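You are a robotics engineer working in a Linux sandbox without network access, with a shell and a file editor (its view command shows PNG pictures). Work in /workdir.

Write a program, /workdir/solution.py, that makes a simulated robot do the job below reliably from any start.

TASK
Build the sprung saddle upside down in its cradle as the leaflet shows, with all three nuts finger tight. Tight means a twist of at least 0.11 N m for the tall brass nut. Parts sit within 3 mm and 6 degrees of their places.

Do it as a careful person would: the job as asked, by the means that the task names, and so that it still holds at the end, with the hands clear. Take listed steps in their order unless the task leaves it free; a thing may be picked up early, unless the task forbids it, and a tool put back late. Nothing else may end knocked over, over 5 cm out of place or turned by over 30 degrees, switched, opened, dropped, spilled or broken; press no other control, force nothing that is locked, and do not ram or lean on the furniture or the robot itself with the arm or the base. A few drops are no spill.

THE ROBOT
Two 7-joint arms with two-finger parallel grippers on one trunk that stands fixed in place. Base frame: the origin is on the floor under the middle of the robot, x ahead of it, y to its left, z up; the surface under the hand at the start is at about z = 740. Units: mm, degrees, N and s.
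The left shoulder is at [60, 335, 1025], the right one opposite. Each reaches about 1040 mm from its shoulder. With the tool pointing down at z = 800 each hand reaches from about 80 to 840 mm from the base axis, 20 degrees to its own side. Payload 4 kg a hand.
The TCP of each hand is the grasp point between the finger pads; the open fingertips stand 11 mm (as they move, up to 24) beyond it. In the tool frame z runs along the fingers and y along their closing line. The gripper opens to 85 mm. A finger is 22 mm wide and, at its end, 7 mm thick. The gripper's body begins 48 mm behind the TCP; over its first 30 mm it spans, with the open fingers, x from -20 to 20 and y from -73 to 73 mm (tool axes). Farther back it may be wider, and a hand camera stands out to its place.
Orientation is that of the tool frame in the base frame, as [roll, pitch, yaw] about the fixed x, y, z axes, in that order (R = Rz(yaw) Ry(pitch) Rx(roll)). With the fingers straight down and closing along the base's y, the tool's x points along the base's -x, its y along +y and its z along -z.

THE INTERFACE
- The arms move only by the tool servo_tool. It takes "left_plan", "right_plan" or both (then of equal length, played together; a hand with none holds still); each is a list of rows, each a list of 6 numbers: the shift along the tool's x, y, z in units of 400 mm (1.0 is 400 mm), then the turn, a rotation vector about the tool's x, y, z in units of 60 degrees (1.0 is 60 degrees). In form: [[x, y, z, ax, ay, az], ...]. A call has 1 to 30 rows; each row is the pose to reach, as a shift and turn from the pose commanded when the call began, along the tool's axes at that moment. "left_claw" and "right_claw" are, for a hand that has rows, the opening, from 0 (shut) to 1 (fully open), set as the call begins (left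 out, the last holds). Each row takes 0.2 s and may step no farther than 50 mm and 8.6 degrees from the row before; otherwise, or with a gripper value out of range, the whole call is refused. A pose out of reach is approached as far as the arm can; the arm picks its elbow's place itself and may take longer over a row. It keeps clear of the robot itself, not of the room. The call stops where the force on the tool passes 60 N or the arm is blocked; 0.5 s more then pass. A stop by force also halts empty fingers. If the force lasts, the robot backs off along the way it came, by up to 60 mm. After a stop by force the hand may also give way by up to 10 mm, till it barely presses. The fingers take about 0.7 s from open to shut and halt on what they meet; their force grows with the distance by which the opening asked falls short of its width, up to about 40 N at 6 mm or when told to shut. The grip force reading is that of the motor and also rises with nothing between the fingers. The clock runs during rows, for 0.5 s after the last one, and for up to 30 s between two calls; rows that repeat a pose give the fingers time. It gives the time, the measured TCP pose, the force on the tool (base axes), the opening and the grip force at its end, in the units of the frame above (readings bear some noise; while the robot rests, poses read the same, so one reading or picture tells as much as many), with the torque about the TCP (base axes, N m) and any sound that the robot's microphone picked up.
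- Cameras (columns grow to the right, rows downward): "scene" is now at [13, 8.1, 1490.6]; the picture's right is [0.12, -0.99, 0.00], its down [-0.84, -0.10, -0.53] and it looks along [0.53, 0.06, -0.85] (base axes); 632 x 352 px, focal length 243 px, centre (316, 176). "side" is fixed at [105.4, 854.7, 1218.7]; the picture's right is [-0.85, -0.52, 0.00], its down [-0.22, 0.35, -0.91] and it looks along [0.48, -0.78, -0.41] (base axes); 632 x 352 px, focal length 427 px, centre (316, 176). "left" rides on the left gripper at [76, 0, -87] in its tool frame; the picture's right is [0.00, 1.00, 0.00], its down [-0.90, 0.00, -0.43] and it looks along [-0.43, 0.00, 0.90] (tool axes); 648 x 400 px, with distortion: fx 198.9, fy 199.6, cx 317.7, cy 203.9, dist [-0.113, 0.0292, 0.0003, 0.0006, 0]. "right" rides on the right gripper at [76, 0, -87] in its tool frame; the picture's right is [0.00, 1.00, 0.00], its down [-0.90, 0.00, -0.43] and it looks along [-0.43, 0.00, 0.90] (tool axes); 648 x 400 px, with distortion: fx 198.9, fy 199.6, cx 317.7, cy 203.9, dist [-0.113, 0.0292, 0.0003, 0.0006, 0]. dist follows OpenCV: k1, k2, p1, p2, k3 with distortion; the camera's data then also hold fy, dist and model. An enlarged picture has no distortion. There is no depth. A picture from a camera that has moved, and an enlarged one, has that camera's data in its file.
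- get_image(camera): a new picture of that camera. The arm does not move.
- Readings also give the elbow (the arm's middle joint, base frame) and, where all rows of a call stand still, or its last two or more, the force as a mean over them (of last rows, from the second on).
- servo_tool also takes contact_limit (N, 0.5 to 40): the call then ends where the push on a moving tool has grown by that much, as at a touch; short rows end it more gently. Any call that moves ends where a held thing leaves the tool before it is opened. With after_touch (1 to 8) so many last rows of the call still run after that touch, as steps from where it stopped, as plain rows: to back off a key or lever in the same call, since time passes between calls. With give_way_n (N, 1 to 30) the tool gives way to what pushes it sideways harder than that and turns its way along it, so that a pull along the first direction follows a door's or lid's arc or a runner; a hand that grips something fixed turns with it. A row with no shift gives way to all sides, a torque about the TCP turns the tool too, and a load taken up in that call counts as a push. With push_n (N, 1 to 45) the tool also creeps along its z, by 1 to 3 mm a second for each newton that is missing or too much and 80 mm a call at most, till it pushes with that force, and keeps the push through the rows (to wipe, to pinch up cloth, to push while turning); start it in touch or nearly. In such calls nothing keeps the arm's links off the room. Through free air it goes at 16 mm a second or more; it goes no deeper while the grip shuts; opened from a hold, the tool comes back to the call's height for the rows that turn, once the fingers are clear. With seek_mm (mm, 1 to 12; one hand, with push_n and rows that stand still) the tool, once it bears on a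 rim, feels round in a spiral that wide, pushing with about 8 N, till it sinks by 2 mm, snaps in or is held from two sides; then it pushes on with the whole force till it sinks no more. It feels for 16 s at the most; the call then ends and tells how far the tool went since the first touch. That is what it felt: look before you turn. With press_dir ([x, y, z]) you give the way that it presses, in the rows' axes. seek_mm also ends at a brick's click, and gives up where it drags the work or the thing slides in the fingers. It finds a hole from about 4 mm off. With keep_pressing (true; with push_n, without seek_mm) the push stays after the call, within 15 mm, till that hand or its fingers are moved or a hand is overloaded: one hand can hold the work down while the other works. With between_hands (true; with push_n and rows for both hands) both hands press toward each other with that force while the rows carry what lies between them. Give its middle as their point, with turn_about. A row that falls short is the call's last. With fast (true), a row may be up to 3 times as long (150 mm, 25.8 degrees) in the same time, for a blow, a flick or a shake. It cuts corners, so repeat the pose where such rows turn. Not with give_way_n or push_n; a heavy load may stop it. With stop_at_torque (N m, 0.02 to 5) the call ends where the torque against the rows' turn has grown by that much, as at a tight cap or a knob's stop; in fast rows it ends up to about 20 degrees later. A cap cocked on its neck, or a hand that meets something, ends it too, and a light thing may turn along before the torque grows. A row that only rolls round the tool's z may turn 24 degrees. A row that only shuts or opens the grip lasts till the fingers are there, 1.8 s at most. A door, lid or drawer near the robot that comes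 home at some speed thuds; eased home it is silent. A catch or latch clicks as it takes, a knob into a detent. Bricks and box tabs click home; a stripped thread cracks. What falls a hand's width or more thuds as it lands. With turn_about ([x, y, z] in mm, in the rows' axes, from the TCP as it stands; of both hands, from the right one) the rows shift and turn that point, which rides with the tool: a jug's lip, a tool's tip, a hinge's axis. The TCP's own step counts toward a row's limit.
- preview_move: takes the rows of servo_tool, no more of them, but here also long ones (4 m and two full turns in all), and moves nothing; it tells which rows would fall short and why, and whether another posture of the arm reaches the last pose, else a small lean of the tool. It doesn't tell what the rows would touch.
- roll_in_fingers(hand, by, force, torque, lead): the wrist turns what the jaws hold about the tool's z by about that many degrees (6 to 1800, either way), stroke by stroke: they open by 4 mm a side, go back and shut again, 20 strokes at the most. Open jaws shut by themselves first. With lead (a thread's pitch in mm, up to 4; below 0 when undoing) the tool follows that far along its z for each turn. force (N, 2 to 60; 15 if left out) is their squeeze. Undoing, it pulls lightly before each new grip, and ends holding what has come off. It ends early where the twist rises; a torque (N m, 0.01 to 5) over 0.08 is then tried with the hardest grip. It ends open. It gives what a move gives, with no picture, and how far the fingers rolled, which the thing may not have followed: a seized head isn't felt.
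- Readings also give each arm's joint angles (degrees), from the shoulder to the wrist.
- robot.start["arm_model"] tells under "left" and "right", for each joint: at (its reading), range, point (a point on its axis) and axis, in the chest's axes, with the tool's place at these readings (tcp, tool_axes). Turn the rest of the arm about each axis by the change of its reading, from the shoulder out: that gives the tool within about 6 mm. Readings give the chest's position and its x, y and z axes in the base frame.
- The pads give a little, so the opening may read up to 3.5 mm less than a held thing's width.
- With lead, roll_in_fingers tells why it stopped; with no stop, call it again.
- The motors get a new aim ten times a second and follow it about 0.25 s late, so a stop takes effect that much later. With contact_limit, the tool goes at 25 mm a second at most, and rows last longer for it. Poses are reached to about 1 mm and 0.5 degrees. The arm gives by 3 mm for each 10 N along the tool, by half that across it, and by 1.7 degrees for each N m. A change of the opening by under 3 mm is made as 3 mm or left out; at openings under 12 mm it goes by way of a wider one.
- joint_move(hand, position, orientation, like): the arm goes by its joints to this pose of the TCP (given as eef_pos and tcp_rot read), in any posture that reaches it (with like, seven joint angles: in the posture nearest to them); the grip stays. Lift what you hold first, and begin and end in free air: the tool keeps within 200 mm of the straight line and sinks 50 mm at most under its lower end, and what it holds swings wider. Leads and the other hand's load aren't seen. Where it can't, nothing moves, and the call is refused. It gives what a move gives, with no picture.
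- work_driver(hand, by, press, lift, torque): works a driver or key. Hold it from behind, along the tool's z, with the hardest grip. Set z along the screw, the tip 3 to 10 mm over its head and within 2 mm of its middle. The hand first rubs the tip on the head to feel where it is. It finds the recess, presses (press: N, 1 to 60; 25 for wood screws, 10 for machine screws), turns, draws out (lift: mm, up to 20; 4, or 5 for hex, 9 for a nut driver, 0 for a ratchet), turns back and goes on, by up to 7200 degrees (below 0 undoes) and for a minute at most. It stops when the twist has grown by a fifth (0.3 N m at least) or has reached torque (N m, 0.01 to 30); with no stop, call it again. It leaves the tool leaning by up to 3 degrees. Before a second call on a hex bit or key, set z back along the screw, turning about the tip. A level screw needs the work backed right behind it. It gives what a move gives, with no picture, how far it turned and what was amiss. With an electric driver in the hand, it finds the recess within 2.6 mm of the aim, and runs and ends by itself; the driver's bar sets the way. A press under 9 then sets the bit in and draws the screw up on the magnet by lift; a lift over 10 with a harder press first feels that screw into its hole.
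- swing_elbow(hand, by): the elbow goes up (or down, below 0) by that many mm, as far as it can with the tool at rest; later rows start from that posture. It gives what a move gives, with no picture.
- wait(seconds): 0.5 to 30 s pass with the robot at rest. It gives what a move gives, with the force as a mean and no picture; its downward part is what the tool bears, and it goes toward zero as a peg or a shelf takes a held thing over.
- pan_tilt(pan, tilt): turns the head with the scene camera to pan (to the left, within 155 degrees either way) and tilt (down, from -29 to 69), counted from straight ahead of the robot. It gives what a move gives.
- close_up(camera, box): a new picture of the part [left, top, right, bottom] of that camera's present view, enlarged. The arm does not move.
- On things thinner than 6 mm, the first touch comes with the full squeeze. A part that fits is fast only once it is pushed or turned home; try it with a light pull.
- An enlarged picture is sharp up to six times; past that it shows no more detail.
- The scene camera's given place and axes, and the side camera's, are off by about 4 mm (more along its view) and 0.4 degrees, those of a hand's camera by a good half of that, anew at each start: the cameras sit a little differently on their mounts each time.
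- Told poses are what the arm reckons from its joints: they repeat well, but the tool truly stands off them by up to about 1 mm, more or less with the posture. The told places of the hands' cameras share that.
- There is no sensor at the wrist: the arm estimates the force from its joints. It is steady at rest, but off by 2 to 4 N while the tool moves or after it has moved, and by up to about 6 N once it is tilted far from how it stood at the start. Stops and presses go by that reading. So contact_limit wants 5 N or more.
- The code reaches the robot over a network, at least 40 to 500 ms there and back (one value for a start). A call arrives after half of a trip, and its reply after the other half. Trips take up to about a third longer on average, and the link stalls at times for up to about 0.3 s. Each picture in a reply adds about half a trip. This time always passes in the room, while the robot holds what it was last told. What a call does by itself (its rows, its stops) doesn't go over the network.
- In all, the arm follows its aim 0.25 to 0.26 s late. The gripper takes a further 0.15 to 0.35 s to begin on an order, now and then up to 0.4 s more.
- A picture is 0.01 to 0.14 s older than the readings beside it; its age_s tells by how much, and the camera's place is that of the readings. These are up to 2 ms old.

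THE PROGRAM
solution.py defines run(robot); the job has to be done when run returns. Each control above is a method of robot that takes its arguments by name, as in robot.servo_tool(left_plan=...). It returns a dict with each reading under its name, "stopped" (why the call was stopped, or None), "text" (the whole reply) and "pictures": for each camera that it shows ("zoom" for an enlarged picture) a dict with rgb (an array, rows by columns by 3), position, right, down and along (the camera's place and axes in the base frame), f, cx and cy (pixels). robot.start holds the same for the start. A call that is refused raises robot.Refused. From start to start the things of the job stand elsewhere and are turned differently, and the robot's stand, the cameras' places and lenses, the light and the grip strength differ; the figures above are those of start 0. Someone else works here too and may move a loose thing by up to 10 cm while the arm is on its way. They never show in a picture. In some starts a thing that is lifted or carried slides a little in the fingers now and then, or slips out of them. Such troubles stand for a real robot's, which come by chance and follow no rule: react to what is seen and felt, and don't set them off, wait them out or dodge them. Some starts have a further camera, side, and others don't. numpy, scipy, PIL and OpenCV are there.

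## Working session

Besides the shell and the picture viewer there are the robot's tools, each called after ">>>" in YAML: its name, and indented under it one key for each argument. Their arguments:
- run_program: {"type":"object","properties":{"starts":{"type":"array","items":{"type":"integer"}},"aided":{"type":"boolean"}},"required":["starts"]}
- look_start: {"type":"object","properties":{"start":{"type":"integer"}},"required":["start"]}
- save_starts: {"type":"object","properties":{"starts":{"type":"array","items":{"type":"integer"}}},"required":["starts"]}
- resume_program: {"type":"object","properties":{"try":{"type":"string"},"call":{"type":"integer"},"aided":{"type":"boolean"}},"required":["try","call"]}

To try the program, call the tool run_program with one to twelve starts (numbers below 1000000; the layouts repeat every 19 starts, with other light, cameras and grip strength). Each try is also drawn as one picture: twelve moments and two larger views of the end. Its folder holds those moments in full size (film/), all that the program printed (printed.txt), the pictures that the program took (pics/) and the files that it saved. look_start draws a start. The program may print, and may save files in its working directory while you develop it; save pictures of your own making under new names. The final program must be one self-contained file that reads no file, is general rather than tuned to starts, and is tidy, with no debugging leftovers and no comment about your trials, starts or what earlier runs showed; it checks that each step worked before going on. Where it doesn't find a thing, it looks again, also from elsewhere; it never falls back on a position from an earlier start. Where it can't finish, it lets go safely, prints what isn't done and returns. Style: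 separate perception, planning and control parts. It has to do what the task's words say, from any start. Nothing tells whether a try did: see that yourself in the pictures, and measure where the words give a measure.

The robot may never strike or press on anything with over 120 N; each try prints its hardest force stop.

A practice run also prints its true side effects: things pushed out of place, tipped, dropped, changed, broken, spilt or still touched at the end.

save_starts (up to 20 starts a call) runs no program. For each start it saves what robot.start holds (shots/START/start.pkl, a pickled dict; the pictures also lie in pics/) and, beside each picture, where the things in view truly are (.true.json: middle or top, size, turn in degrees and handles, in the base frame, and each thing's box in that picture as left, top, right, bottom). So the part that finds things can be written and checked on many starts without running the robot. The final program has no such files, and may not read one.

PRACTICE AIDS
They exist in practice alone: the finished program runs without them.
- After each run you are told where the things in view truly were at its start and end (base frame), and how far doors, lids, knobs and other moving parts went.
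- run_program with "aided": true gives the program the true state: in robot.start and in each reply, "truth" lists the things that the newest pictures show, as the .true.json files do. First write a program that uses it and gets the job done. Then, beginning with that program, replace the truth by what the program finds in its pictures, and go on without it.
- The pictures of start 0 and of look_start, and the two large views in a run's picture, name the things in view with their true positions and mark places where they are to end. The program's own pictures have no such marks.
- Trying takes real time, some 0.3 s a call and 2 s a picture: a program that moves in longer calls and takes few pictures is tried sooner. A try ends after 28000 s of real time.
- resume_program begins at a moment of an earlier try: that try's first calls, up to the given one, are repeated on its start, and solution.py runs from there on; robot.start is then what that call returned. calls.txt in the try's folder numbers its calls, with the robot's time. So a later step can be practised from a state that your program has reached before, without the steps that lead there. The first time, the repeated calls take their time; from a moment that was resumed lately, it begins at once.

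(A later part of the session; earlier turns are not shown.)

```bash
cd /workdir; cat src/h_job.py
```

```text
# ======================================================================================
# The job: getting about and looking round
# ======================================================================================


class Pilot:
    """Takes the arms from pose to pose without touching anything; one works while the other waits."""

    def __init__(self, rig):
        self.rig, self.scene = rig, None
        self.working = rig.arms["right"]
        for arm in rig.arms.values():
            arm.unwind()

    def fees(self):
        """What it costs to choose each arm next."""
        return {side: float(arm is not self.working) for side, arm in self.rig.arms.items()}

    def travel(self, arm, end, opening=None, load=None):
        if arm is not self.working:
            self.park()
            self.working = arm
        route = plan_route(arm.side, arm.at, end, arm.roll, max(arm.opening, opening or 0), load, self.scene)
        if route is None:
            raise Hitch(f"the {arm.side} arm has no clear way", end)
        arm.fly(route, 40 if load is None else 22, opening)
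        if arm.error(end) > 4:
            arm.settle(end, 4)

    def park(self):
        arm = self.working
        home = parking(arm.side)
        if arm.error(home) > 20:
            with contextlib.suppress(Hitch):
                self.travel(arm, home)
        if arm.error(home) > 20 or np.abs(arm.reading("joint angles") - PARKED_JOINTS).max() > 75:
            arm.unwind()


class Scout:
    """Points the cameras and keeps the scene up to date."""

    LOOKING_OPENING = 50

    def __init__(self, pilot):
        self.pilot, self.rig, self.head = pilot, pilot.rig, pilot.rig.head
        self.scene = pilot.scene = Scene(self.find_board())
        self.scene.leaflet = find_leaflet(self.board_view(), self.scene.board).at
        for side in ("left", "right"):
            self.calibrate(self.rig.arms[side])
        pilot.park()
        view = self.board_view()
        self.head.mount = remount(view, find_board_again(view, self.scene.board, True).at, self.scene.board)
        self.scene.leaflet = find_leaflet(self.board_view(), self.scene.board).at
        self.first_views = []
        spot_parts(self.survey(), self.scene)

    def find_board(self):
        for pan, tilt in ((0, 55), (20, 50), (-20, 50)):
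            fit = find_board(self.head.turn_to(pan, tilt))
            if fit.score > 0.3:
                return fit.at
        raise Hitch("the job board is nowhere to be seen")

    def board_view(self):
        return self.head.look(carry(self.scene.board, (150, 0, 60)), 330)

    def track_board(self):
        """Finds the saddle anew if the board has been pushed."""
        self.pilot.park()
        fit = find_board_again(self.board_view(), self.scene.board, False)
        board = fit.at if fit.score > 0.45 else self.find_board()
        if np.linalg.norm(carry(board, STUD_TIPS) - carry(self.scene.board, STUD_TIPS), axis=1).max() > 4:
            self.scene.move_board(board)
            self.calibrate(self.pilot.working)

    def calibrate(self, arm):
        """Finds how a hand's camera sits, and with that the saddle's exact pose."""
        middle, views = carry(self.scene.board, (30, -20, 55)), []
        for yaws in ((-100, -70), (0, 30, -30), (100, 70), (-45, -130), (45, 130)):
            _, tools = plan_views(arm.side, arm.mount, middle, 250, [(18, 0)], Obstacles(self.scene), yaws=yaws)
            if tools:
                self.pilot.travel(arm, tools[0], self.LOOKING_OPENING)
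                views.append(arm.look(middle, 140))
            if len(views) >= 3:
                pads = arm.look(carry(arm.at, (5, 0, 5)), 45)
                pads.screens = []
                mount, _ = find_pads(pads, arm.opening)
                for view in views:
                    view.mount = mount
                mount, fit = find_saddle(views, self.scene.board, [(pads, Body(pad_edges(arm.opening), arm.at))])
                if fit.score > 0.45:
                    arm.mount = mount
                    self.scene.move_board(fit.at)
                    return
        raise Hitch(f"the {arm.side} camera does not make out the saddle")

    def hand_views(self, target, distance, directions, radius, screens=()):
        """Views of a point from the hand that gets there most easily."""
        obstacles, options = Obstacles(self.scene), []
        for side, fee in self.pilot.fees().items():
            cost, tools = plan_views(side, self.rig.arms[side].mount, target, distance, directions, obstacles, screens)
            options.append((cost + fee, side, tools))
        _, side, tools = min(options, key=lambda option: option[0])
        arm, views = self.rig.arms[side], []
        for tool in tools or ():
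            self.pilot.travel(arm, tool, self.LOOKING_OPENING)
            views.append(arm.look(target, radius))
        return views

    def survey(self):
        """Glances at the whole table with the head."""
        self.pilot.park()
        hands = [Body(gripper_shape(round(arm.opening))[0], arm.at) for arm in self.rig.arms.values()]
        tiles = itertools.product((-80, 170), (-555, -185, 185, 555))
        views = [self.head.look(carry(self.scene.board, (x, y, 10)), 125) for x, y in tiles]
        earlier = self.first_views
        self.first_views = earlier or [copy.copy(view) for view in views]
        return [Glance(view, self.scene, hands, first) for view, first in itertools.zip_longest(views, earlier)]

    def inspect(self, part):
        """Looks at a part from near by, and tells whether it is there; if not, it is struck off."""
        kind, scene = part.kind, self.scene
        screens = [Body(SHELL + CRADLE, scene.board), *scene.neighbours(part.middle, without=part)]
        views = self.hand_views(part.middle, 215 + kind.radius, [(25, 22), (5, -22)], kind.radius + 35, screens)
        fit = locate(views, scene, part) if views else Fit(part.at, 0.0)
        found = Part(kind, fit.at)
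        part.located = fit.score > kind.least_score and has_colour(views, scene, found) and scene.has_room(found, part)
        if part.located:
            part.at = fit.at
        else:
            scene.strike_off(part, mistaken=True)
        return part.located

    def search(self, kind, near):
        """Looks for a missing part: with the head, then with the hands outward from a point."""
        def follow_up(poses):
            for at in poses:
                self.scene.loose.append(Part(kind, at))
                if self.inspect(self.scene.loose[-1]):
                    return True
            return False

        scene = self.scene
        likely = [fit.at for fit in sightings(self.survey(), scene, kind)]
        underneath = centred(kind, (*near[:2], grounds(scene)[1].level(near) + 10), np.eye(3))
        if follow_up([*likely[:3], underneath, *likely[3:6]]):
            return
        spots = [carry(scene.board, (x, y, 20)) for x in (-90, 70, 230) for y in range(-560, 561, 160)]
        for spot in sorted(spots, key=lambda spot: np.linalg.norm(spot - near)):
            with contextlib.suppress(Hitch):
                glances = [Glance(view, scene, view.screens) for view in self.hand_views(spot, 300, [(12, 0)], 125)]
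                if follow_up(fit.at for fit in sightings(glances, scene, kind)[:2] if fit.score > 0.1):
                    return

    def look_at_stud(self, step):
        """The part that sits on the studs of this step, or None."""
        kind, place = step.kind, self.scene.board @ step.place
        middle, part = carry(place, kind.middle), None
        others = [Body(STUDS, self.scene.board), *self.scene.neighbours(middle)]
        looks = [self.hand_views(carry(place, eye.at + eye.high * Z), 190, [(20, 35)], 32, [Body(kind.solids, place)])
                 for eye in kind.eyes]
        guess = find_cant(looks, step, self.scene.board, others) if looks and all(looks) else place
        if guess is None:
            return None
        level = angle(guess[:3, 2], Z) < 1
        for aside in (32, -32):
            for view in self.hand_views(middle, 170 + kind.radius, [(12, aside)], kind.radius + 15):
                fit = find_fitted(view, kind, guess, 5 if looks else 14, others)
                if fit.score > kind.least_score and level and abs(fit.at[2, 3] - place[2, 3]) < 2.5:
                    return Part(kind, fit.at, located=True)
                if fit.score > 1.3 * kind.least_score:
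                    part = Part(kind, fit.at, located=True, perch=step)
        return part


# ======================================================================================
# The job: handling the parts
# ======================================================================================


class Hold:
    """A part between the fingers of an arm; its poses are in the tool frame."""

    def __init__(self, arm, part, grip):
        self.arm, self.kind, self.grip = arm, part.kind, grip
        self.pick, self.opening = arm.at, arm.opening
        self.at = inverse(arm.at) @ part.at
        self.at[1, 3] -= carry(self.at, grip.point)[1]
        view = self.look()
        resting = self.find(view, self.at, resting=True)
        pivoted = angle(resting[:3, 2], self.at[:3, 2]) > (2.5 if self.kind.keyed else 5)
        if pivoted or not self.kind.keyed:
            self.at = pose(resting[:3, 3], resting[:3, :3] if pivoted or part.tilt > 2 else self.at[:3, :3])
        self.seen = self.find(view, resting, resting=False)

    @property
    def load(self):
        return carry(self.at, self.kind.rim[::3])

    @property
    def kept(self):
        return abs(self.arm.opening - self.opening) < 4 and self.arm.reading("grip_force") > 10

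    def look(self):
        middle = carry(self.arm.at @ self.at, (-40, 0, 0) if self.kind is FRAME else (0, 0, 0))
        return self.arm.look(middle, min(self.kind.radius + 6, 100))

    def find(self, view, expected, resting):
        fit = find_held(view, self.kind, view.carrier @ expected, self.grip, resting)
        if fit.score < 0.6 * self.kind.least_score:
            raise Hitch(f"the {self.kind.name} is not between the fingers as it should be", self.pick)
        return inverse(view.carrier) @ fit.at

    def check(self):
        """Takes note if the part has slid in the fingers."""
        if not self.kept:
            raise Hitch(f"the {self.kind.name} has left the fingers")
        seen = self.find(self.look(), self.seen, resting=False)
        slide = seen @ inverse(self.seen)
        sight = unit(self.load - self.arm.mount[:3, 3])
        if np.linalg.norm(np.cross(carry(slide, self.load) - self.load, sight), axis=1).max() > 0.7 + self.kind.radius / 100:
            self.at, self.seen = slide @ self.at, seen


class Fitter:
    """Takes parts up, and stands them on the board or fits them on their studs."""

    def __init__(self, pilot):
        self.pilot, self.rig, self.scene = pilot, pilot.rig, pilot.scene
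        self.hold = None

    def reach(self, part, plan):
        """Brings the open fingers round a part."""
        arm, kind = self.rig.arms[plan.side], part.kind
        self.pilot.travel(arm, backed(plan.pick, APPROACH), plan.opening)
        fit = find_again(arm.look(part.middle, kind.radius + 8), part, self.scene.neighbours(part.middle, without=part))
        part.located = False
        if fit.score < kind.least_score:
            raise Hitch(f"the {kind.name} is no longer where it was", plan.pick)
        if plan.grip.spins or part.tilt > 2:
            pick = fit.at @ inverse(part.at) @ plan.pick
        else:
            pick = shifted(plan.pick, fit.at[:3, 3] - part.at[:3, 3])
        part.at = fit.at
        arm.glide(backed(pick, 22))
        arm.settle(backed(pick, 22), 0.9)
        if arm.move(pick, 5, contact_limit=10) and arm.error(pick) > 2:
            raise Hitch(f"the fingers met something on their way to the {kind.name}", pick)
        return arm

    def take(self, part, plan):
        arm = self.reach(part, plan)
        arm.set_opening(0)
        closed = -4 < arm.opening - plan.grip.width < 3
        self.scene.strike_off(part, mistaken=not closed)
        if not closed:
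            raise Hitch(f"the fingers did not close on the {part.kind.name}", plan.pick)
        self.hold = hold = Hold(arm, part, plan.grip)
        obstacles = Obstacles(self.scene)
        on_stud = self.scene.on_stud(part)
        aside = np.zeros(3) if on_stud else way_out(arm.aim, hold.opening, hold.load, obstacles)
        free = shifted(arm.aim, aside + 3 * Z)
        clear = raised_clear(shifted(free, 27 * Z), hold.opening, hold.load, obstacles)
        for stage in [free] * bool(aside.any()) + [shifted(clear, 15 * on_stud * Z)]:
            if arm.move(stage, 6, contact_limit=18):
                raise Hitch(f"the {part.kind.name} does not come up with the hand", plan.pick if hold.kept else None)
        return hold

    def let_go(self, rise):
        arm, width = self.hold.arm, self.hold.grip.width
        self.hold = None
        arm.set_opening(width + 10)
        arm.glide(backed(arm.aim, 25))
        arm.glide(shifted(arm.aim, rise * Z))

    def stand(self, part, plan):
        """Moves a part to a clear spot of the board."""
        hold = self.take(part, plan)
        self.pilot.travel(hold.arm, shifted(plan.put, 30 * Z), load=hold.load)
        hold.check()
        lowest = carry(plan.put, hold.load)[:, 2].min()
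        hold.arm.move(shifted(plan.put, Z * max(0, self.scene.board[2, 3] - lowest)), 5, contact_limit=8)
        self.scene.loose.append(Part(part.kind, hold.arm.at @ hold.at))
        self.let_go(30)

    def bring_over(self, hold, step, put):
        """Brings the held part just over its studs; gives the tool's pose with the part in its place."""
        arm, scene = hold.arm, self.scene
        obstacles = Obstacles(scene)
        post = raised_clear(lookout(put, step), hold.opening, hold.load, obstacles)
        self.pilot.travel(arm, post, load=hold.load)
        hold.check()
        tips = carry(scene.board, STUD_TIPS[list(step.studs[:2])])
        others = [Body(hold.kind.hull or hold.kind.solids, arm.at @ hold.at), *scene.neighbours(tips.mean(0))]
        fit = find_studs([arm.look(tip - 5 * Z, 20) for tip in tips], scene.board, step.studs[:2], others)
        if fit.score < 0.2:
            raise Hitch("the studs are not where they were", post)
        scene.move_board(fit.at)
        goal = scene.board @ step.place
        if not hold.kind.keyed:
            now = (arm.at @ hold.at)[:3, :3]
            goal = pose(goal[:3, 3], swing(now[:, 2] * np.sign(now[2, 2]), Z) @ now)
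        put = goal @ inverse(hold.at)
        over = shifted(put, Z * (headroom(step) + 3))
        arm.glide(shifted(over, Z * max(6, post[2, 3] - over[2, 3])))
        arm.glide(over)
        arm.settle(over, 0.7)
        return put

    def lower(self, hold, end, press, seeks):
        """Slides the held part down its stud and tells whether it gets to the end; where it
        catches, it is felt into the hole, so many times at the most."""
        arm, kind = hold.arm, hold.kind
        for attempt in range(seeks + 1):
            if attempt:
                arm.seek()
                end = shifted(end, (arm.at[:3, 3] - end[:3, 3]) * (1, 1, 0))
            arm.move(shifted(end, -press * Z), 1 if kind is NUT else 4, contact_limit=10)
            if not hold.kept:
                raise Hitch(f"the {kind.name} has left the fingers")
            if arm.at[2, 3] < end[2, 3] + (1.7 if kind is NUT or not attempt else 2.5 if kind.keyed else 6):
                return True
        return False

    def thread(self, hold, step, plan):
        """Puts the held part on its studs. The long frame is aimed anew before it is felt into place."""
        nut = step.kind is NUT
        aim = shifted(plan.put, Z * ((2 if nut else headroom(step)) - plan.drop))
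        rest, press = (headroom(step) - 2.5, 1.5) if nut else (plan.drop, 0 if plan.drop else 2)
        for seeks in (0, 0, 1) if step.kind is FRAME else (3,):
            if self.lower(hold, shifted(self.bring_over(hold, step, aim), rest * Z), press, seeks):
                return
            hold.arm.move(shifted(hold.arm.aim, 30 * Z), 6, contact_limit=18)
        raise Hitch(f"the {step.kind.name} does not go down its stud")

    def fit(self, part, step, plan):
        arm = self.rig.arms[plan.side]
        if step.kind is NUT and part.perch:
            self.reach(part, plan)
            self.scene.strike_off(part)
        else:
            self.thread(self.take(part, plan), step, plan)
        if step.kind is NUT:
            self.hold = None
            self.screw(arm, step)
        else:
            self.let_go(headroom(step))

    def screw(self, arm, step):
        """Runs down the nut that sits on a stud, until two rolls in a row end at the tightening torque."""
        place = self.scene.board @ step.place
        others = self.scene.neighbours(place[:3, 3])
        lowest = place[2, 3] - 1.2 + fingertip(NUT.width)
        turns, tight = float(np.clip((arm.at[2, 3] - lowest) / THREAD_PITCH, 0.5, 2)), 0
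        for _ in range(12):
            reply = arm.work("roll_in_fingers", hand=arm.side, by=360 * turns, lead=THREAD_PITCH, torque=TIGHTENING_TORQUE)
            tight = tight + 1 if any(sign in (reply["stopped"] or "") for sign in ("twist", "too hard")) else 0
            if arm.opening < NUT.width + 5:
                arm.set_opening(NUT.width + 8)
            fit = find_fitted(arm.look(place[:3, 3] + 3 * Z, 22), NUT, place, 11, others)
            gap = fit.at[2, 3] - place[2, 3]
            if fit.score < NUT.least_score or tight == 2:
                break
            turns = 0.5 if tight else float(np.clip(gap / THREAD_PITCH + 0.8, 1.0, 2.5))
            height = lowest + max(turns * THREAD_PITCH, gap - 2)
            arm.glide(pose((*place[:2, 3], height), swing(arm.at[:3, 2], -Z) @ arm.at[:3, :3]))
        arm.glide(shifted(arm.aim, 45 * Z))
        if tight < 2:
            raise Hitch("the nut does not get tight")

    def back_off(self):
        """Frees the working hand; a part that it still holds is set down, if possible where it was taken."""
        arm, hold = self.pilot.working, self.hold
        if hold and hold.kept and arm.error(hold.pick) > 25:
            here, there = (raised_clear(tool, hold.opening, hold.load, Obstacles(self.scene)) for tool in (arm.at, hold.pick))
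            if not arm.move(here, 6, contact_limit=18):
                with contextlib.suppress(Hitch):
                    self.pilot.travel(arm, there, load=hold.load)
        if hold and hold.kept:
            arm.move(shifted(arm.aim, Z * (hold.pick[2, 3] - arm.aim[2, 3])), 5, contact_limit=8)
            self.let_go(30)
        else:
            self.hold = None
            arm.set_opening(max(arm.opening + 8, hold.opening + 8 if hold else 0))
            arm.move(backed(arm.aim, 40), 15)


# ======================================================================================
# The job: step by step through the leaflet
# ======================================================================================

THREAD_PITCH, TIGHTENING_TORQUE = 1.25, 0.2


class Builder:
    """Works through the steps, and takes stock anew whenever one goes wrong."""

    MOST_TRIES, MOST_SEARCHES = 30, 3

    def __init__(self, pilot, todo):
        self.pilot, self.todo = pilot, todo
        self.scout = Scout(pilot)
        self.scene, self.fitter = pilot.scene, Fitter(pilot)
        self.last_seen = carry(self.scene.board, (0, -300, 0))
        self.vain_searches = 0

    def build(self):
        tries, trouble = collections.Counter(), None
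        while self.todo:
            step = self.todo[0]
            tries[step] += 1
            if tries[step] > self.MOST_TRIES:
                raise Stuck(f"the {step} has failed too often")
            try:
                trouble = self.recover(trouble) if trouble else self.advance(step)
            except Hitch as hitch:
                print(f"{step}: {hitch}")
                trouble = hitch

    def advance(self, step):
        """Fits a part of the step's kind, or first does what is needed to get at one."""
        scene = self.scene
        if scene.missing(step.kind):
            self.find_missing(step.kind)
        if step not in self.todo:
            return
        parts = sorted(scene.parts(step.kind), key=lambda part: (not part.perch, -round(part.middle[2] / 5)))
        if not parts:
            self.vain_searches += 1
            scene.mistaken.clear()
            scene.shunned.clear()
            raise (Hitch if self.vain_searches < self.MOST_SEARCHES else Stuck)(f"no {step.kind.name} is to be found")
        near = [other for other in scene.loose if other not in parts and any(scene.near(other, part) for part in parts)]
        if not all(part.located or self.scout.inspect(part) for part in parts + near):
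            return
        for part in parts:
            if plan := plan_fitting(scene, part, part.perch or step, self.pilot.fees()):
                return self.fit(part, part.perch or step, plan)
        for part in parts + near:
            if not (part.perch and part.kind is NUT) and (plan := plan_standing(scene, part, step, self.pilot.fees())):
                return self.fitter.stand(part, plan)
        scene.shunned.clear()
        for part in parts:
            scene.strike_off(part, mistaken=True)
        raise Hitch(f"the fingers cannot get at the {step.kind.name}")

    def fit(self, part, step, plan):
        self.fitter.fit(part, step, plan)
        seen = self.scout.look_at_stud(step)
        if not seen or seen.perch:
            self.scene.loose.append(seen or Part(step.kind, self.scene.board @ step.place, perch=step))
            raise Hitch(f"the {step.kind.name} is not seen in its place")
        self.tick_off(step)

    def tick_off(self, step):
        self.todo.remove(step)
        self.scene.fitted.append(Part(step.kind, self.scene.board @ step.place, located=True))
        self.scene.shunned.clear()

    def find_missing(self, kind):
        """Looks for a part on the studs near which it was last seen, then on the table, then on the other studs."""
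        def far(step):
            return np.linalg.norm((scene.board @ step.place)[:2, 3] - self.last_seen[:2]) > 65 + kind.radius

        def look_at(steps):
            for step in steps:
                part = self.scout.look_at_stud(step) if scene.missing(kind) else None
                if part and (part.perch or kind is NUT):
                    sunk = max(0, (scene.board @ step.place)[2, 3] - part.at[2, 3])
                    scene.loose.append(Part(kind, shifted(part.at, sunk * Z), located=True, perch=step))
                elif part:
                    self.tick_off(step)

        scene = self.scene
        bare = [step for step in self.todo if step.kind is kind and all(part.perch is not step for part in scene.loose)]
        look_at(itertools.filterfalse(far, bare))
        if scene.missing(kind):
            self.scout.search(kind, self.last_seen)
        look_at(filter(far, bare))

    def recover(self, hitch):
        """Frees the hand, and looks whether the board is still where it was."""
        scene = self.scene
        if hitch.tool is not None:
            scene.shunned.append(hitch.tool)
        self.fitter.back_off()
        self.last_seen = self.pilot.working.at[:3, 3]
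        for part in [part for part in scene.loose if part.perch]:
            scene.strike_off(part)
            self.last_seen = part.middle
        self.scout.track_board()

    def leave(self):
        """Lets go of what is still held, and takes the hands away."""
        with contextlib.suppress(Hitch):
            if self.todo:
                self.fitter.back_off()
        with contextlib.suppress(Hitch):
            self.pilot.park()


def run(robot):
    todo, builder = list(STEPS), None
    try:
        builder = Builder(Pilot(Rig(robot)), todo)
        builder.build()
    except (Hitch, Stuck) as trouble:
        print(f"Giving up: {trouble}")
    if builder:
        builder.leave()
    print("Not done: " + "; ".join(map(str, todo)) if todo else "The saddle is built and its three nuts are tight.")
```

```bash
cd /workdir; cat src/g_control.py; sed -n 100,150p src/b_models.py; cat dev/trace.py
```

```text
# ======================================================================================
# Control: the arms, their grippers and the cameras
# ======================================================================================


class Hitch(Exception):
    """A move or a check did not go as planned; the step can be tried again, though not at this tool pose."""

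    def __init__(self, message, tool=None):
        super().__init__(message)
        self.tool = tool


class Stuck(Exception):
    """Trying again would not help."""


class Rig:
    """The robot with its newest readings."""

    def __init__(self, robot):
        self.robot, self.readings = robot, dict(robot.start)
        self.arms = {side: Arm(self, side) for side in ("right", "left")}
        self.head = Head(self)

    def call(self, control, **arguments):
        try:
            reply = getattr(self.robot, control)(**arguments)
        except self.robot.Refused as refusal:
            raise Hitch(f"{control} was refused: {refusal}") from refusal
        self.readings.update(reply)
        return reply

    def close_up(self, camera, at, target, radius):
        """An enlarged picture, from a camera at this pose, of at least so many mm around the target."""
        lens = self.robot.start["pictures"][camera]
        local = carry(inverse(at), target)
        flat = local[:2] / local[2]
        k1, k2 = lens.get("dist", (0, 0))[:2]
        square = flat @ flat
        pixel = lens["f"] * flat * (1 + k1 * square + k2 * square ** 2) + [lens["cx"], lens["cy"]]
        full = np.array(lens["rgb"].shape[1::-1], float)
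        size = full * np.clip(2 * radius * lens["f"] * math.sqrt(1 + square) / local[2] / full[1], 1 / 6, 0.8)
        corner = np.clip(pixel - size / 2, 0, full - size)
        reply = self.call("close_up", camera=camera, box=[*map(float, corner), *map(float, corner + size)])
        return reply["pictures"]["zoom"]


class Head:
    """The camera on the head."""

    def __init__(self, rig):
        self.rig, self.mount = rig, pose()
        self.told = told_pose(rig.robot.start["pictures"]["scene"])

    def turn_to(self, pan, tilt):
        """Turns the head and gives its whole view."""
        self.rig.call("pan_tilt", pan=pan, tilt=tilt)
        picture = self.rig.call("get_image", camera="scene")["pictures"]["scene"]
        self.told = told_pose(picture)
        return View(picture, self.told, self.mount)

    def look(self, target, radius):
        picture = self.rig.close_up("scene", self.told @ self.mount, target, radius)
        return View(picture, told_pose(picture), self.mount)


class Arm:
    """One arm with its gripper and camera."""

    def __init__(self, rig, side):
        self.rig, self.side = rig, side
        self.mount = inverse(self.at) @ told_pose(rig.robot.start["pictures"][side])
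        self.aim = self.at      # the commanded pose, from which rows are counted

    def reading(self, name):
        return np.array(self.rig.readings[f"{self.side}_{name}"], float)

    @property
    def at(self):
        return pose(self.reading("eef_pos"),
                    Rotation.from_euler("xyz", self.reading("tcp_rot"), degrees=True).as_matrix())

    @property
    def opening(self):
        return float(self.reading("grip_width"))

    @property
    def roll(self):
        return self.reading("joint angles")[6] * (1 if self.side == "right" else -1)

    def look(self, target, radius):
        picture = self.rig.close_up(self.side, self.at @ self.mount, target, radius)
        return View(picture, self.at, self.mount, [Body(fingers(self.opening + 0.5), self.at)])

    def follow(self, poses, opening=None, **options):
        """Plays poses as rows; gives the reason if the arm was stopped."""
        if opening is not None:
            options[f"{self.side}_claw"] = float(np.clip(opening / FULL_OPENING, 0, 1))
        for first in range(0, len(poses), 21):
            batch = poses[first:first + 21]
            steps = [inverse(self.aim) @ at for at in batch]
            rows = [[*map(float, step[:3, 3] / 400), *map(float, turn_vector(step[:3, :3]) / 60)] for step in steps]
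            stopped = self.rig.call("servo_tool", **{f"{self.side}_plan": rows}, **options)["stopped"]
            self.aim = self.at if stopped else batch[-1]
            if stopped:
                return stopped
        return None

    def move(self, target, stride, **options):
        """Moves straight to a pose near by; gives the reason if the arm was stopped."""
        step = inverse(self.aim) @ target
        rows = math.ceil(max(np.linalg.norm(step[:3, 3]) / stride, np.linalg.norm(turn_vector(step[:3, :3])) / 6, 1))
        return self.follow([blend(self.aim, target, min(1, row / rows)) for row in range(1, rows + 2)], **options)

    def arrive(self, stopped):
        """Ends a move through free air, where the readings also correct what is believed of the aim."""
        if stopped:
            raise Hitch(f"the {self.side} arm stopped: {stopped}")
        self.aim = blend(self.aim, self.at, 0.35 if self.error(self.aim) < 1.5 else 1.0)

    def glide(self, target, stride=15.0):
        self.arrive(self.move(target, stride))

    def fly(self, waypoints, stride=40.0, opening=None):
        poses = path_through(self.side, [self.aim, *waypoints], stride, self.roll)
        self.arrive(self.follow(poses + poses[-1:], opening))
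        self.raise_elbow()

    def work(self, control, **arguments):
        """Runs a control in which the arm finds its own way."""
        reply = self.rig.call(control, **arguments)
        self.aim = self.at
        return reply

    def unwind(self):
        """Rises clear of everything and goes to the parking pose by the joints, the elbow over the shoulder."""
        home = parking(self.side)
        self.move(shifted(self.aim, Z * max(0, home[2, 3] - 20 - self.at[2, 3])), 40)
        self.work("joint_move", hand=self.side, position=home[:3, 3].tolist(), like=PARKED_JOINTS,
                  orientation=Rotation.from_matrix(home[:3, :3]).as_euler("xyz", degrees=True).tolist())

    def seek(self):
        """Feels round with the held part, pressing down lightly, until it sinks."""
        self.work("servo_tool", **{f"{self.side}_plan": [[0.0] * 6] * 2}, push_n=8, seek_mm=3,
                  press_dir=[*map(float, -self.at[2, :3])])

    def error(self, target):
        """How far the tool is off a pose, in mm; a degree counts as 2 mm."""
        off = inverse(target) @ self.at
        return max(np.linalg.norm(off[:3, 3]), 2 * np.linalg.norm(turn_vector(off[:3, :3])))

    def settle(self, target, tolerance):
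        """Comes down on a pose anew until the tool stands on it."""
        for _ in range(3):
            if self.error(target) < tolerance:
                return
            self.glide(backed(target, 4))
            self.glide(target)
        if self.error(target) > 2.5:
            raise Hitch(f"the {self.side} arm does not get to its aim", target)

    def set_opening(self, opening):
        self.follow([self.aim] * 2, opening)
        for _ in range(3):
            before = self.opening
            self.rig.call("wait", seconds=0.5)
            if abs(self.opening - before) < 0.4:
                break

    def raise_elbow(self):
        to_wrist = unit(wrist_of(self.at) - SHOULDERS[self.side])
        elbow = self.reading("elbow") - SHOULDERS[self.side]
        if angle(np.cross(to_wrist, elbow), np.cross(to_wrist, Z)) > 18:
            self.rig.call("swing_elbow", hand=self.side, by=200)
           [UPRIGHT, LYING], 25, 60, True)
FRAME = Kind("rail frame", "dark", [Ring(23, HOLE, 0, 3.4, (0, -55)), Ring(23, HOLE, 0, 3.4, (0, 55)),
                                    Ring(23, HOLE, -31, -27.6, (-176, 0)), rail(1), rail(-1)],
             [Grip(50, (x, 0, 3.4), (10, 6, 3), (0, 180)) for x in (-78, -60, -102)], [11.5 * Y, OVERTURNED], 76, 360)
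BRACKET = Kind("reflector bracket", "red", [Ring(22.8, HOLE, 0, 3, (-55, 0)), Ring(22.8, HOLE, 0, 3, (55, 0)),
                                            box((-46.8, 46.8), (-11.5, 3.9), (0, 3)),
                                            box((-25.8, 25.8), (-6.5, -1.6), (3, 34)),
                                            box((-23.3, 23.3), (-11.8, -6.5), (7.3, 32.4))],
               [Grip(10, (0, -6.7, 22), (10,), (0, 180)), Grip(51.6, (0, -4, 21), (6, 3), (90, 270), spare=True),
                by_ends(34, (5, 2.5), (0, -4, 17)), Grip(15.4, (0, -3.8, 1.5), (4,), (0, 180), spare=True)],
               [UPRIGHT, LYING, -112 * X, OVERTURNED], 22, 360)

# The job board's frame has its origin in the middle of its top; the saddle's nose points along y.
TABLE_HEIGHT, BOARD_THICKNESS = 740.0, 9.0
TABLE = box((-200, 600), (-700, 700), (-60, -BOARD_THICKNESS))
WALLS = [box((-600, 800), (side * 740, side * 900), (-60, 900)) for side in (1, -1)]
SLAB = box((-150, 150), (-410, 410), (-BOARD_THICKNESS, 0))
RESTS = [(SEAT, pose((30, -210, 16))), (SEAT, pose((100, -210, 16))),
         (CAP, pose((30, -285, 15.5))), (CAP, pose((100, -285, 15.5))),
         (FRAME, pose((63, 245, 44))), (BRACKET, pose((-20, 385, 12)))]
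PEDESTALS = [Ring(20, 0, 0, height, (x, y)) for x, y, height in (
    (30, -210, 12), (100, -210, 12), (30, -285, 12), (100, -285, 12),
    (63, 190, 44), (63, 300, 44), (-113, 245, 13), (-75, 385, 12), (35, 385, 12))]
CRADLE = [box(xs, ys, (0, 32)) for xs, ys in (
    ((0, 60), (-144, -132)), ((-86, -74), (-95, -61)), ((134, 146), (-95, -61)),
    ((-8, 4), (77, 101)), ((56, 68), (77, 101)), ((15, 45), (131, 143)))]
DECK = 39.6


def mirrored(half):
    return [(30 + x, y) for x, y in half] + [(30 - x, y) for x, y in reversed(half)]


SHELL = [Prism(mirrored([(38, -130), (75, -119), (98, -101), (102.5, -78), (99, -60), (44, 8)]), 0, DECK),
         Prism(mirrored([(44, 8), (27, 58)]), 0, DECK),
         Prism(mirrored([(27, 58), (22, 112), (12, 130)]), 0, DECK)]
DECK_TOP = [Prism(solid.corners[:, :2], DECK - 0.1, DECK) for solid in SHELL]
RIVETS = [Ring(5.5, 0, DECK + 0.3, DECK + 0.4, at) for at in (
    (-11.8, -117.5), (36.4, -119.1), (84.1, -113.7), (120.3, -86.5), (105.2, -42.5), (74.1, -5.5), (53.9, 38.0),
    (44.9, 85.4), (23.5, 119.2), (14.0, 72.8), (2.1, 26.0), (-22.3, -15.1), (-52.1, -53.1), (-55.8, -98.2))]
STUD_TIPS = np.array([(-25, -78, 108.7), (85, -78, 108.7), (30, 98, 74.8)])
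STUDS = [Ring(8, 0, DECK, z, (x, y)) for x, y, z in STUD_TIPS]


def stud_end(x=0.0, y=0.0, z=0.0):
    """The bright, threaded end of a stud."""
    return [Ring(6, 0, z - 0.05, z, (x, y)), Ring(7.9, 0, z - 12, z - 2, (x, y))]


LANDMARKS = RIVETS + [solid for tip in STUD_TIPS for solid in stud_end(*tip)]
BOARD_OUTLINE = [SLAB, *SHELL, *CRADLE]
# ---- dev only: tracing
import pickle,traceback,sys,time as _time
np.set_printoptions(precision=2,suppress=True,linewidth=200)
LOG=[]; RIG=[]; ELB=[]; TXT=[]; _print=print
def print(*a,**k): TXT.append(' '.join(map(str,a)))
def now(): return '%6.1f'%RIG[0].readings['time'] if RIG else ''
def sh(T): return np.r_[T[:3,3],turn_vector(T[:3,:3])]
def keep(tag,v,**kw):
    LOG.append(dict(tag=tag,t=now(),pic=dict(rgb=cv2.imencode('.jpg',v.rgb,[1,97,cv2.IMWRITE_JPEG_SAMPLING_FACTOR,cv2.IMWRITE_JPEG_SAMPLING_FACTOR_444])[1],f=v.f,cx=v.centre[0]+.5,cy=v.centre[1]+.5),carrier=v.carrier,mount=v.mount,**({'opening':v.opening} if hasattr(v,'opening') else {}),truth=RIG[0].readings.get('truth'),**kw))
    return len(LOG)-1
def truth_of(kind,p):
    T=[t for t in RIG[0].readings.get('truth',[]) if kind.name.split()[-1] in t['name'] and (kind is not SPRING or 'coil' in t['name'])]
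    if not T: return ''
    t=min(T,key=lambda t:np.linalg.norm(np.array(t['centre'])-p)); return f"| true {np.array(t['centre'])-p} tilt {t['tilt']}"
def truths(kind): return [(rel(t['centre']).tolist(),t['tilt']) for t in RIG[0].readings.get('truth',[]) if kind.name.split()[-1] in t['name'] and (kind is not SPRING or 'coil' in t['name'])]
def after(owner,name):
    def deco(fn):
        old=owner[name] if isinstance(owner,dict) else getattr(owner,name)
        def new(*a,**k):
            r=old(*a,**k); fn(r,*a,**k); return r
        owner.__setitem__(name,new) if isinstance(owner,dict) else setattr(owner,name,new)
    return deco
def before(owner,name):
    def deco(fn):
        old=getattr(owner,name)
        def new(*a,**k):
            fn(*a,**k); return old(*a,**k)
        setattr(owner,name,new)
    return deco
G=globals(); SC=[]
def rel(p): return (np.array(p)-SC[0].board[:3,3]).round(0)
def snap(s): return dict(board=s.board,leaflet=s.leaflet,loose=[(p.kind.name,p.at,p.located) for p in s.loose],fitted=[(p.kind.name,p.at) for p in s.fitted])
@after(Rig,'__init__')
def _(r,self,robot): RIG.append(self)
@after(Scene,'__init__')
def _(r,self,board): SC[:]=[self]
@after(Arm,'look')
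def _(v,self,*a): v.opening=self.opening
@after(Rig,'call')
def _(r,self,control,**k):
    for side in ('left','right'):
        if side+'_elbow' in r: ELB.append((r['time'],side,control,*r[side+'_elbow'],*r[side+'_eef_pos'],*r[side+'_joint angles']))
    odd=[l for l in r['text'].split('\n') if 'leant' in l or 'sound' in l or 'thud' in l]
    if odd: print(now(),'   !!',control,odd,'elbows',r.get('left_elbow'),r.get('right_elbow'))
    if r.get('stopped') or control in('roll_in_fingers','joint_move','swing_elbow') or 'seek_mm' in k:
        side=k.get('hand') or ('left' if 'left_plan' in k else 'right')
        print(now(),'   *',control,{a:b for a,b in k.items() if 'plan' not in a and 'press' not in a},'->',r.get('stopped'),rel(r[side+'_eef_pos']) if SC else '','z',r[side+'_eef_pos'][2],'F',r[side+'_ft_force'],'w',r[side+'_grip_width'],[l for l in r['text'].split('\n') if not l.startswith(('left','right','chest','head','time','truth'))][:4] if control!='servo_tool' or 'seek_mm' in k else '')
for _n in ('find_board','find_leaflet'):
    after(G,_n)(lambda f,v,*a,_n=_n: print(now(),_n,'%.2f'%f.score,sh(f.at),'#',keep(_n,v,at=f.at)))
@after(G,'find_pads')
def _(r,v,o): print(now(),'pads %.2f'%r[1],'#',keep('pads',v))
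@after(G,'find_saddle')
def _(r,V,*a): print(now(),'saddle %.2f'%r[1].score,sh(r[1].at),'#',[keep('saddle',v,at=r[1].at) for v in V])
@after(G,'find_board_again')
def _(f,v,b,fr): print(now(),'board_again %.2f'%f.score,sh(inverse(b)@f.at),'#',keep('board',v,at=f.at))
_spot=spot_parts
def spot_parts(V,s):
    n=len(s.loose); st=snap(s); _spot(V,s)
    print(now(),'spot',' '.join(f'{p.kind.name.split()[-1]}{rel(p.at[:3,3])}' for p in s.loose[n:]),'#',[keep('spot',v.view,scene=st) for v in V][0])
@after(G,'sightings')
def _(R,V,s,kind):
    if len(s.rests)<6 or s.mistaken: print(now(),'sightings',kind.name,[(round(float(f.score),2),rel(carry(f.at,kind.middle)).tolist()) for f in R[:4]],truths(kind),'#',[keep('sight',v.view,scene=snap(s),kind_=kind.name) for v in V][:1])
@after(G,'locate')
def _(f,V,s,part): m=carry(f.at,part.kind.middle); print(now(),'  locate',part.kind.name,'%.2f'%f.score,rel(m),'moved',m-part.middle,'tilt %.0f'%angle(f.at[:3,2],Z),'colour',[round(float(colour_share(v,s,Part(part.kind,f.at))),2) for v in V],truth_of(part.kind,m),'#',[keep('locate',v,kind=part.kind.name,at=f.at,guess=part.at,scene=snap(s)) for v in V][0])
@after(G,'find_again')
def _(f,v,part,o): print(now(),'  again %.2f'%f.score,f.at[:3,3]-part.at[:3,3],truth_of(part.kind,f.at[:3,3]),'#',keep('again',v,kind=part.kind.name,at=f.at,guess=part.at))
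@after(G,'find_held')
def _(f,v,kind,e,grip,resting): print(now(),'  held %.2f'%f.score,int(resting),(f.at[:3,3]-e[:3,3])@v.carrier[:3,:3],turn_vector(f.at[:3,:3]@e[:3,:3].T)@v.carrier[:3,:3],'w',v.opening,truth_of(kind,carry(f.at,kind.middle)),'#',keep('held',v,kind=kind.name,at=f.at,guess=e))
@after(G,'find_studs')
def _(f,V,b,studs,o): print(now(),'  studs %.2f'%f.score,sh(inverse(b)@f.at)[[0,1,5]],'#',[keep('stud',v,studs=studs,at=f.at) for v in V][0])
@after(G,'find_fitted')
def _(f,v,kind,place,h,o): print(now(),'  fitted',kind.name,'%.2f'%f.score,f.at[:3,3]-place[:3,3],truth_of(kind,place[:3,3]),'#',keep('fitted',v,kind=kind.name,at=f.at,guess=place,scene=snap(SC[0])))
for _n in ('plan_fitting','plan_standing'):
    after(G,_n)(lambda p,s,part,step,fees,_n=_n: print(now(),'--',_n,step,part.kind.name,rel(part.at[:3,3]),p and f'{p.side} g{part.kind.grips.index(p.grip)} cost {p.cost:.1f} lean {angle(p.pick[:3,2],-Z):.0f}/{angle(p.put[:3,2],-Z):.0f} drop {p.drop} to {rel(p.put[:3,3])}'))
@after(Fitter,'lower')
def _(r,self,hold,end,*a): print(now(),'  lowered',hold.arm.at[:3,3]-end[:3,3],hold.arm.reading('ft_force'))
@before(Builder,'recover')
def _(self,h): print(now(),'HITCH',self.todo[0],h,rel(self.pilot.working.at[:3,3]),'w',self.pilot.working.opening)
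@after(Builder,'recover')
def _(r,self,h): print(now(),'TRUTH',truths(self.todo[0].kind))
_run=run
def run(robot):
    t=_time.time()
    try: (G.get('dev_run') or _run)(robot)
    except Exception: print(traceback.format_exc()); _print(TXT[-1][-300:])
    import resource; print(now(),'END real %.0f cpu %.0f rss %d'%(_time.time()-t,_time.process_time(),resource.getrusage(resource.RUSAGE_SELF).ru_maxrss//1024))
    _print(TXT[-2][:200],TXT[-1]); open('trace.txt','w').write('\n'.join(TXT)+'\n')
    pickle.dump(ELB,open('elb.pkl','wb')); pickle.dump(LOG,open('log.pkl','wb'))
@after(G,'find_cant')
def _(r,looks,step,board,o):
    kind=step.kind; place=board@step.place
    S=[[round(float(search(V,[eye],[shifted(place,z*Z)],grid(p,.7),o)[0].score),2) for z,p in ((0,2.2),(min(STUD_TIPS-carry(step.place,eye.at+eye.low*Z),key=np.linalg.norm)[2],5))] for V,eye in zip(looks,kind.eyes)]
    print(now(),'  cant',r is not None and sh(inverse(place)@r),S,truth_of(kind,place[:3,3]),'#',[keep('cant',V[0],kind=kind.name,at=place if r is None else r,guess=place,scene=snap(SC[0])) for V in looks if V])
```

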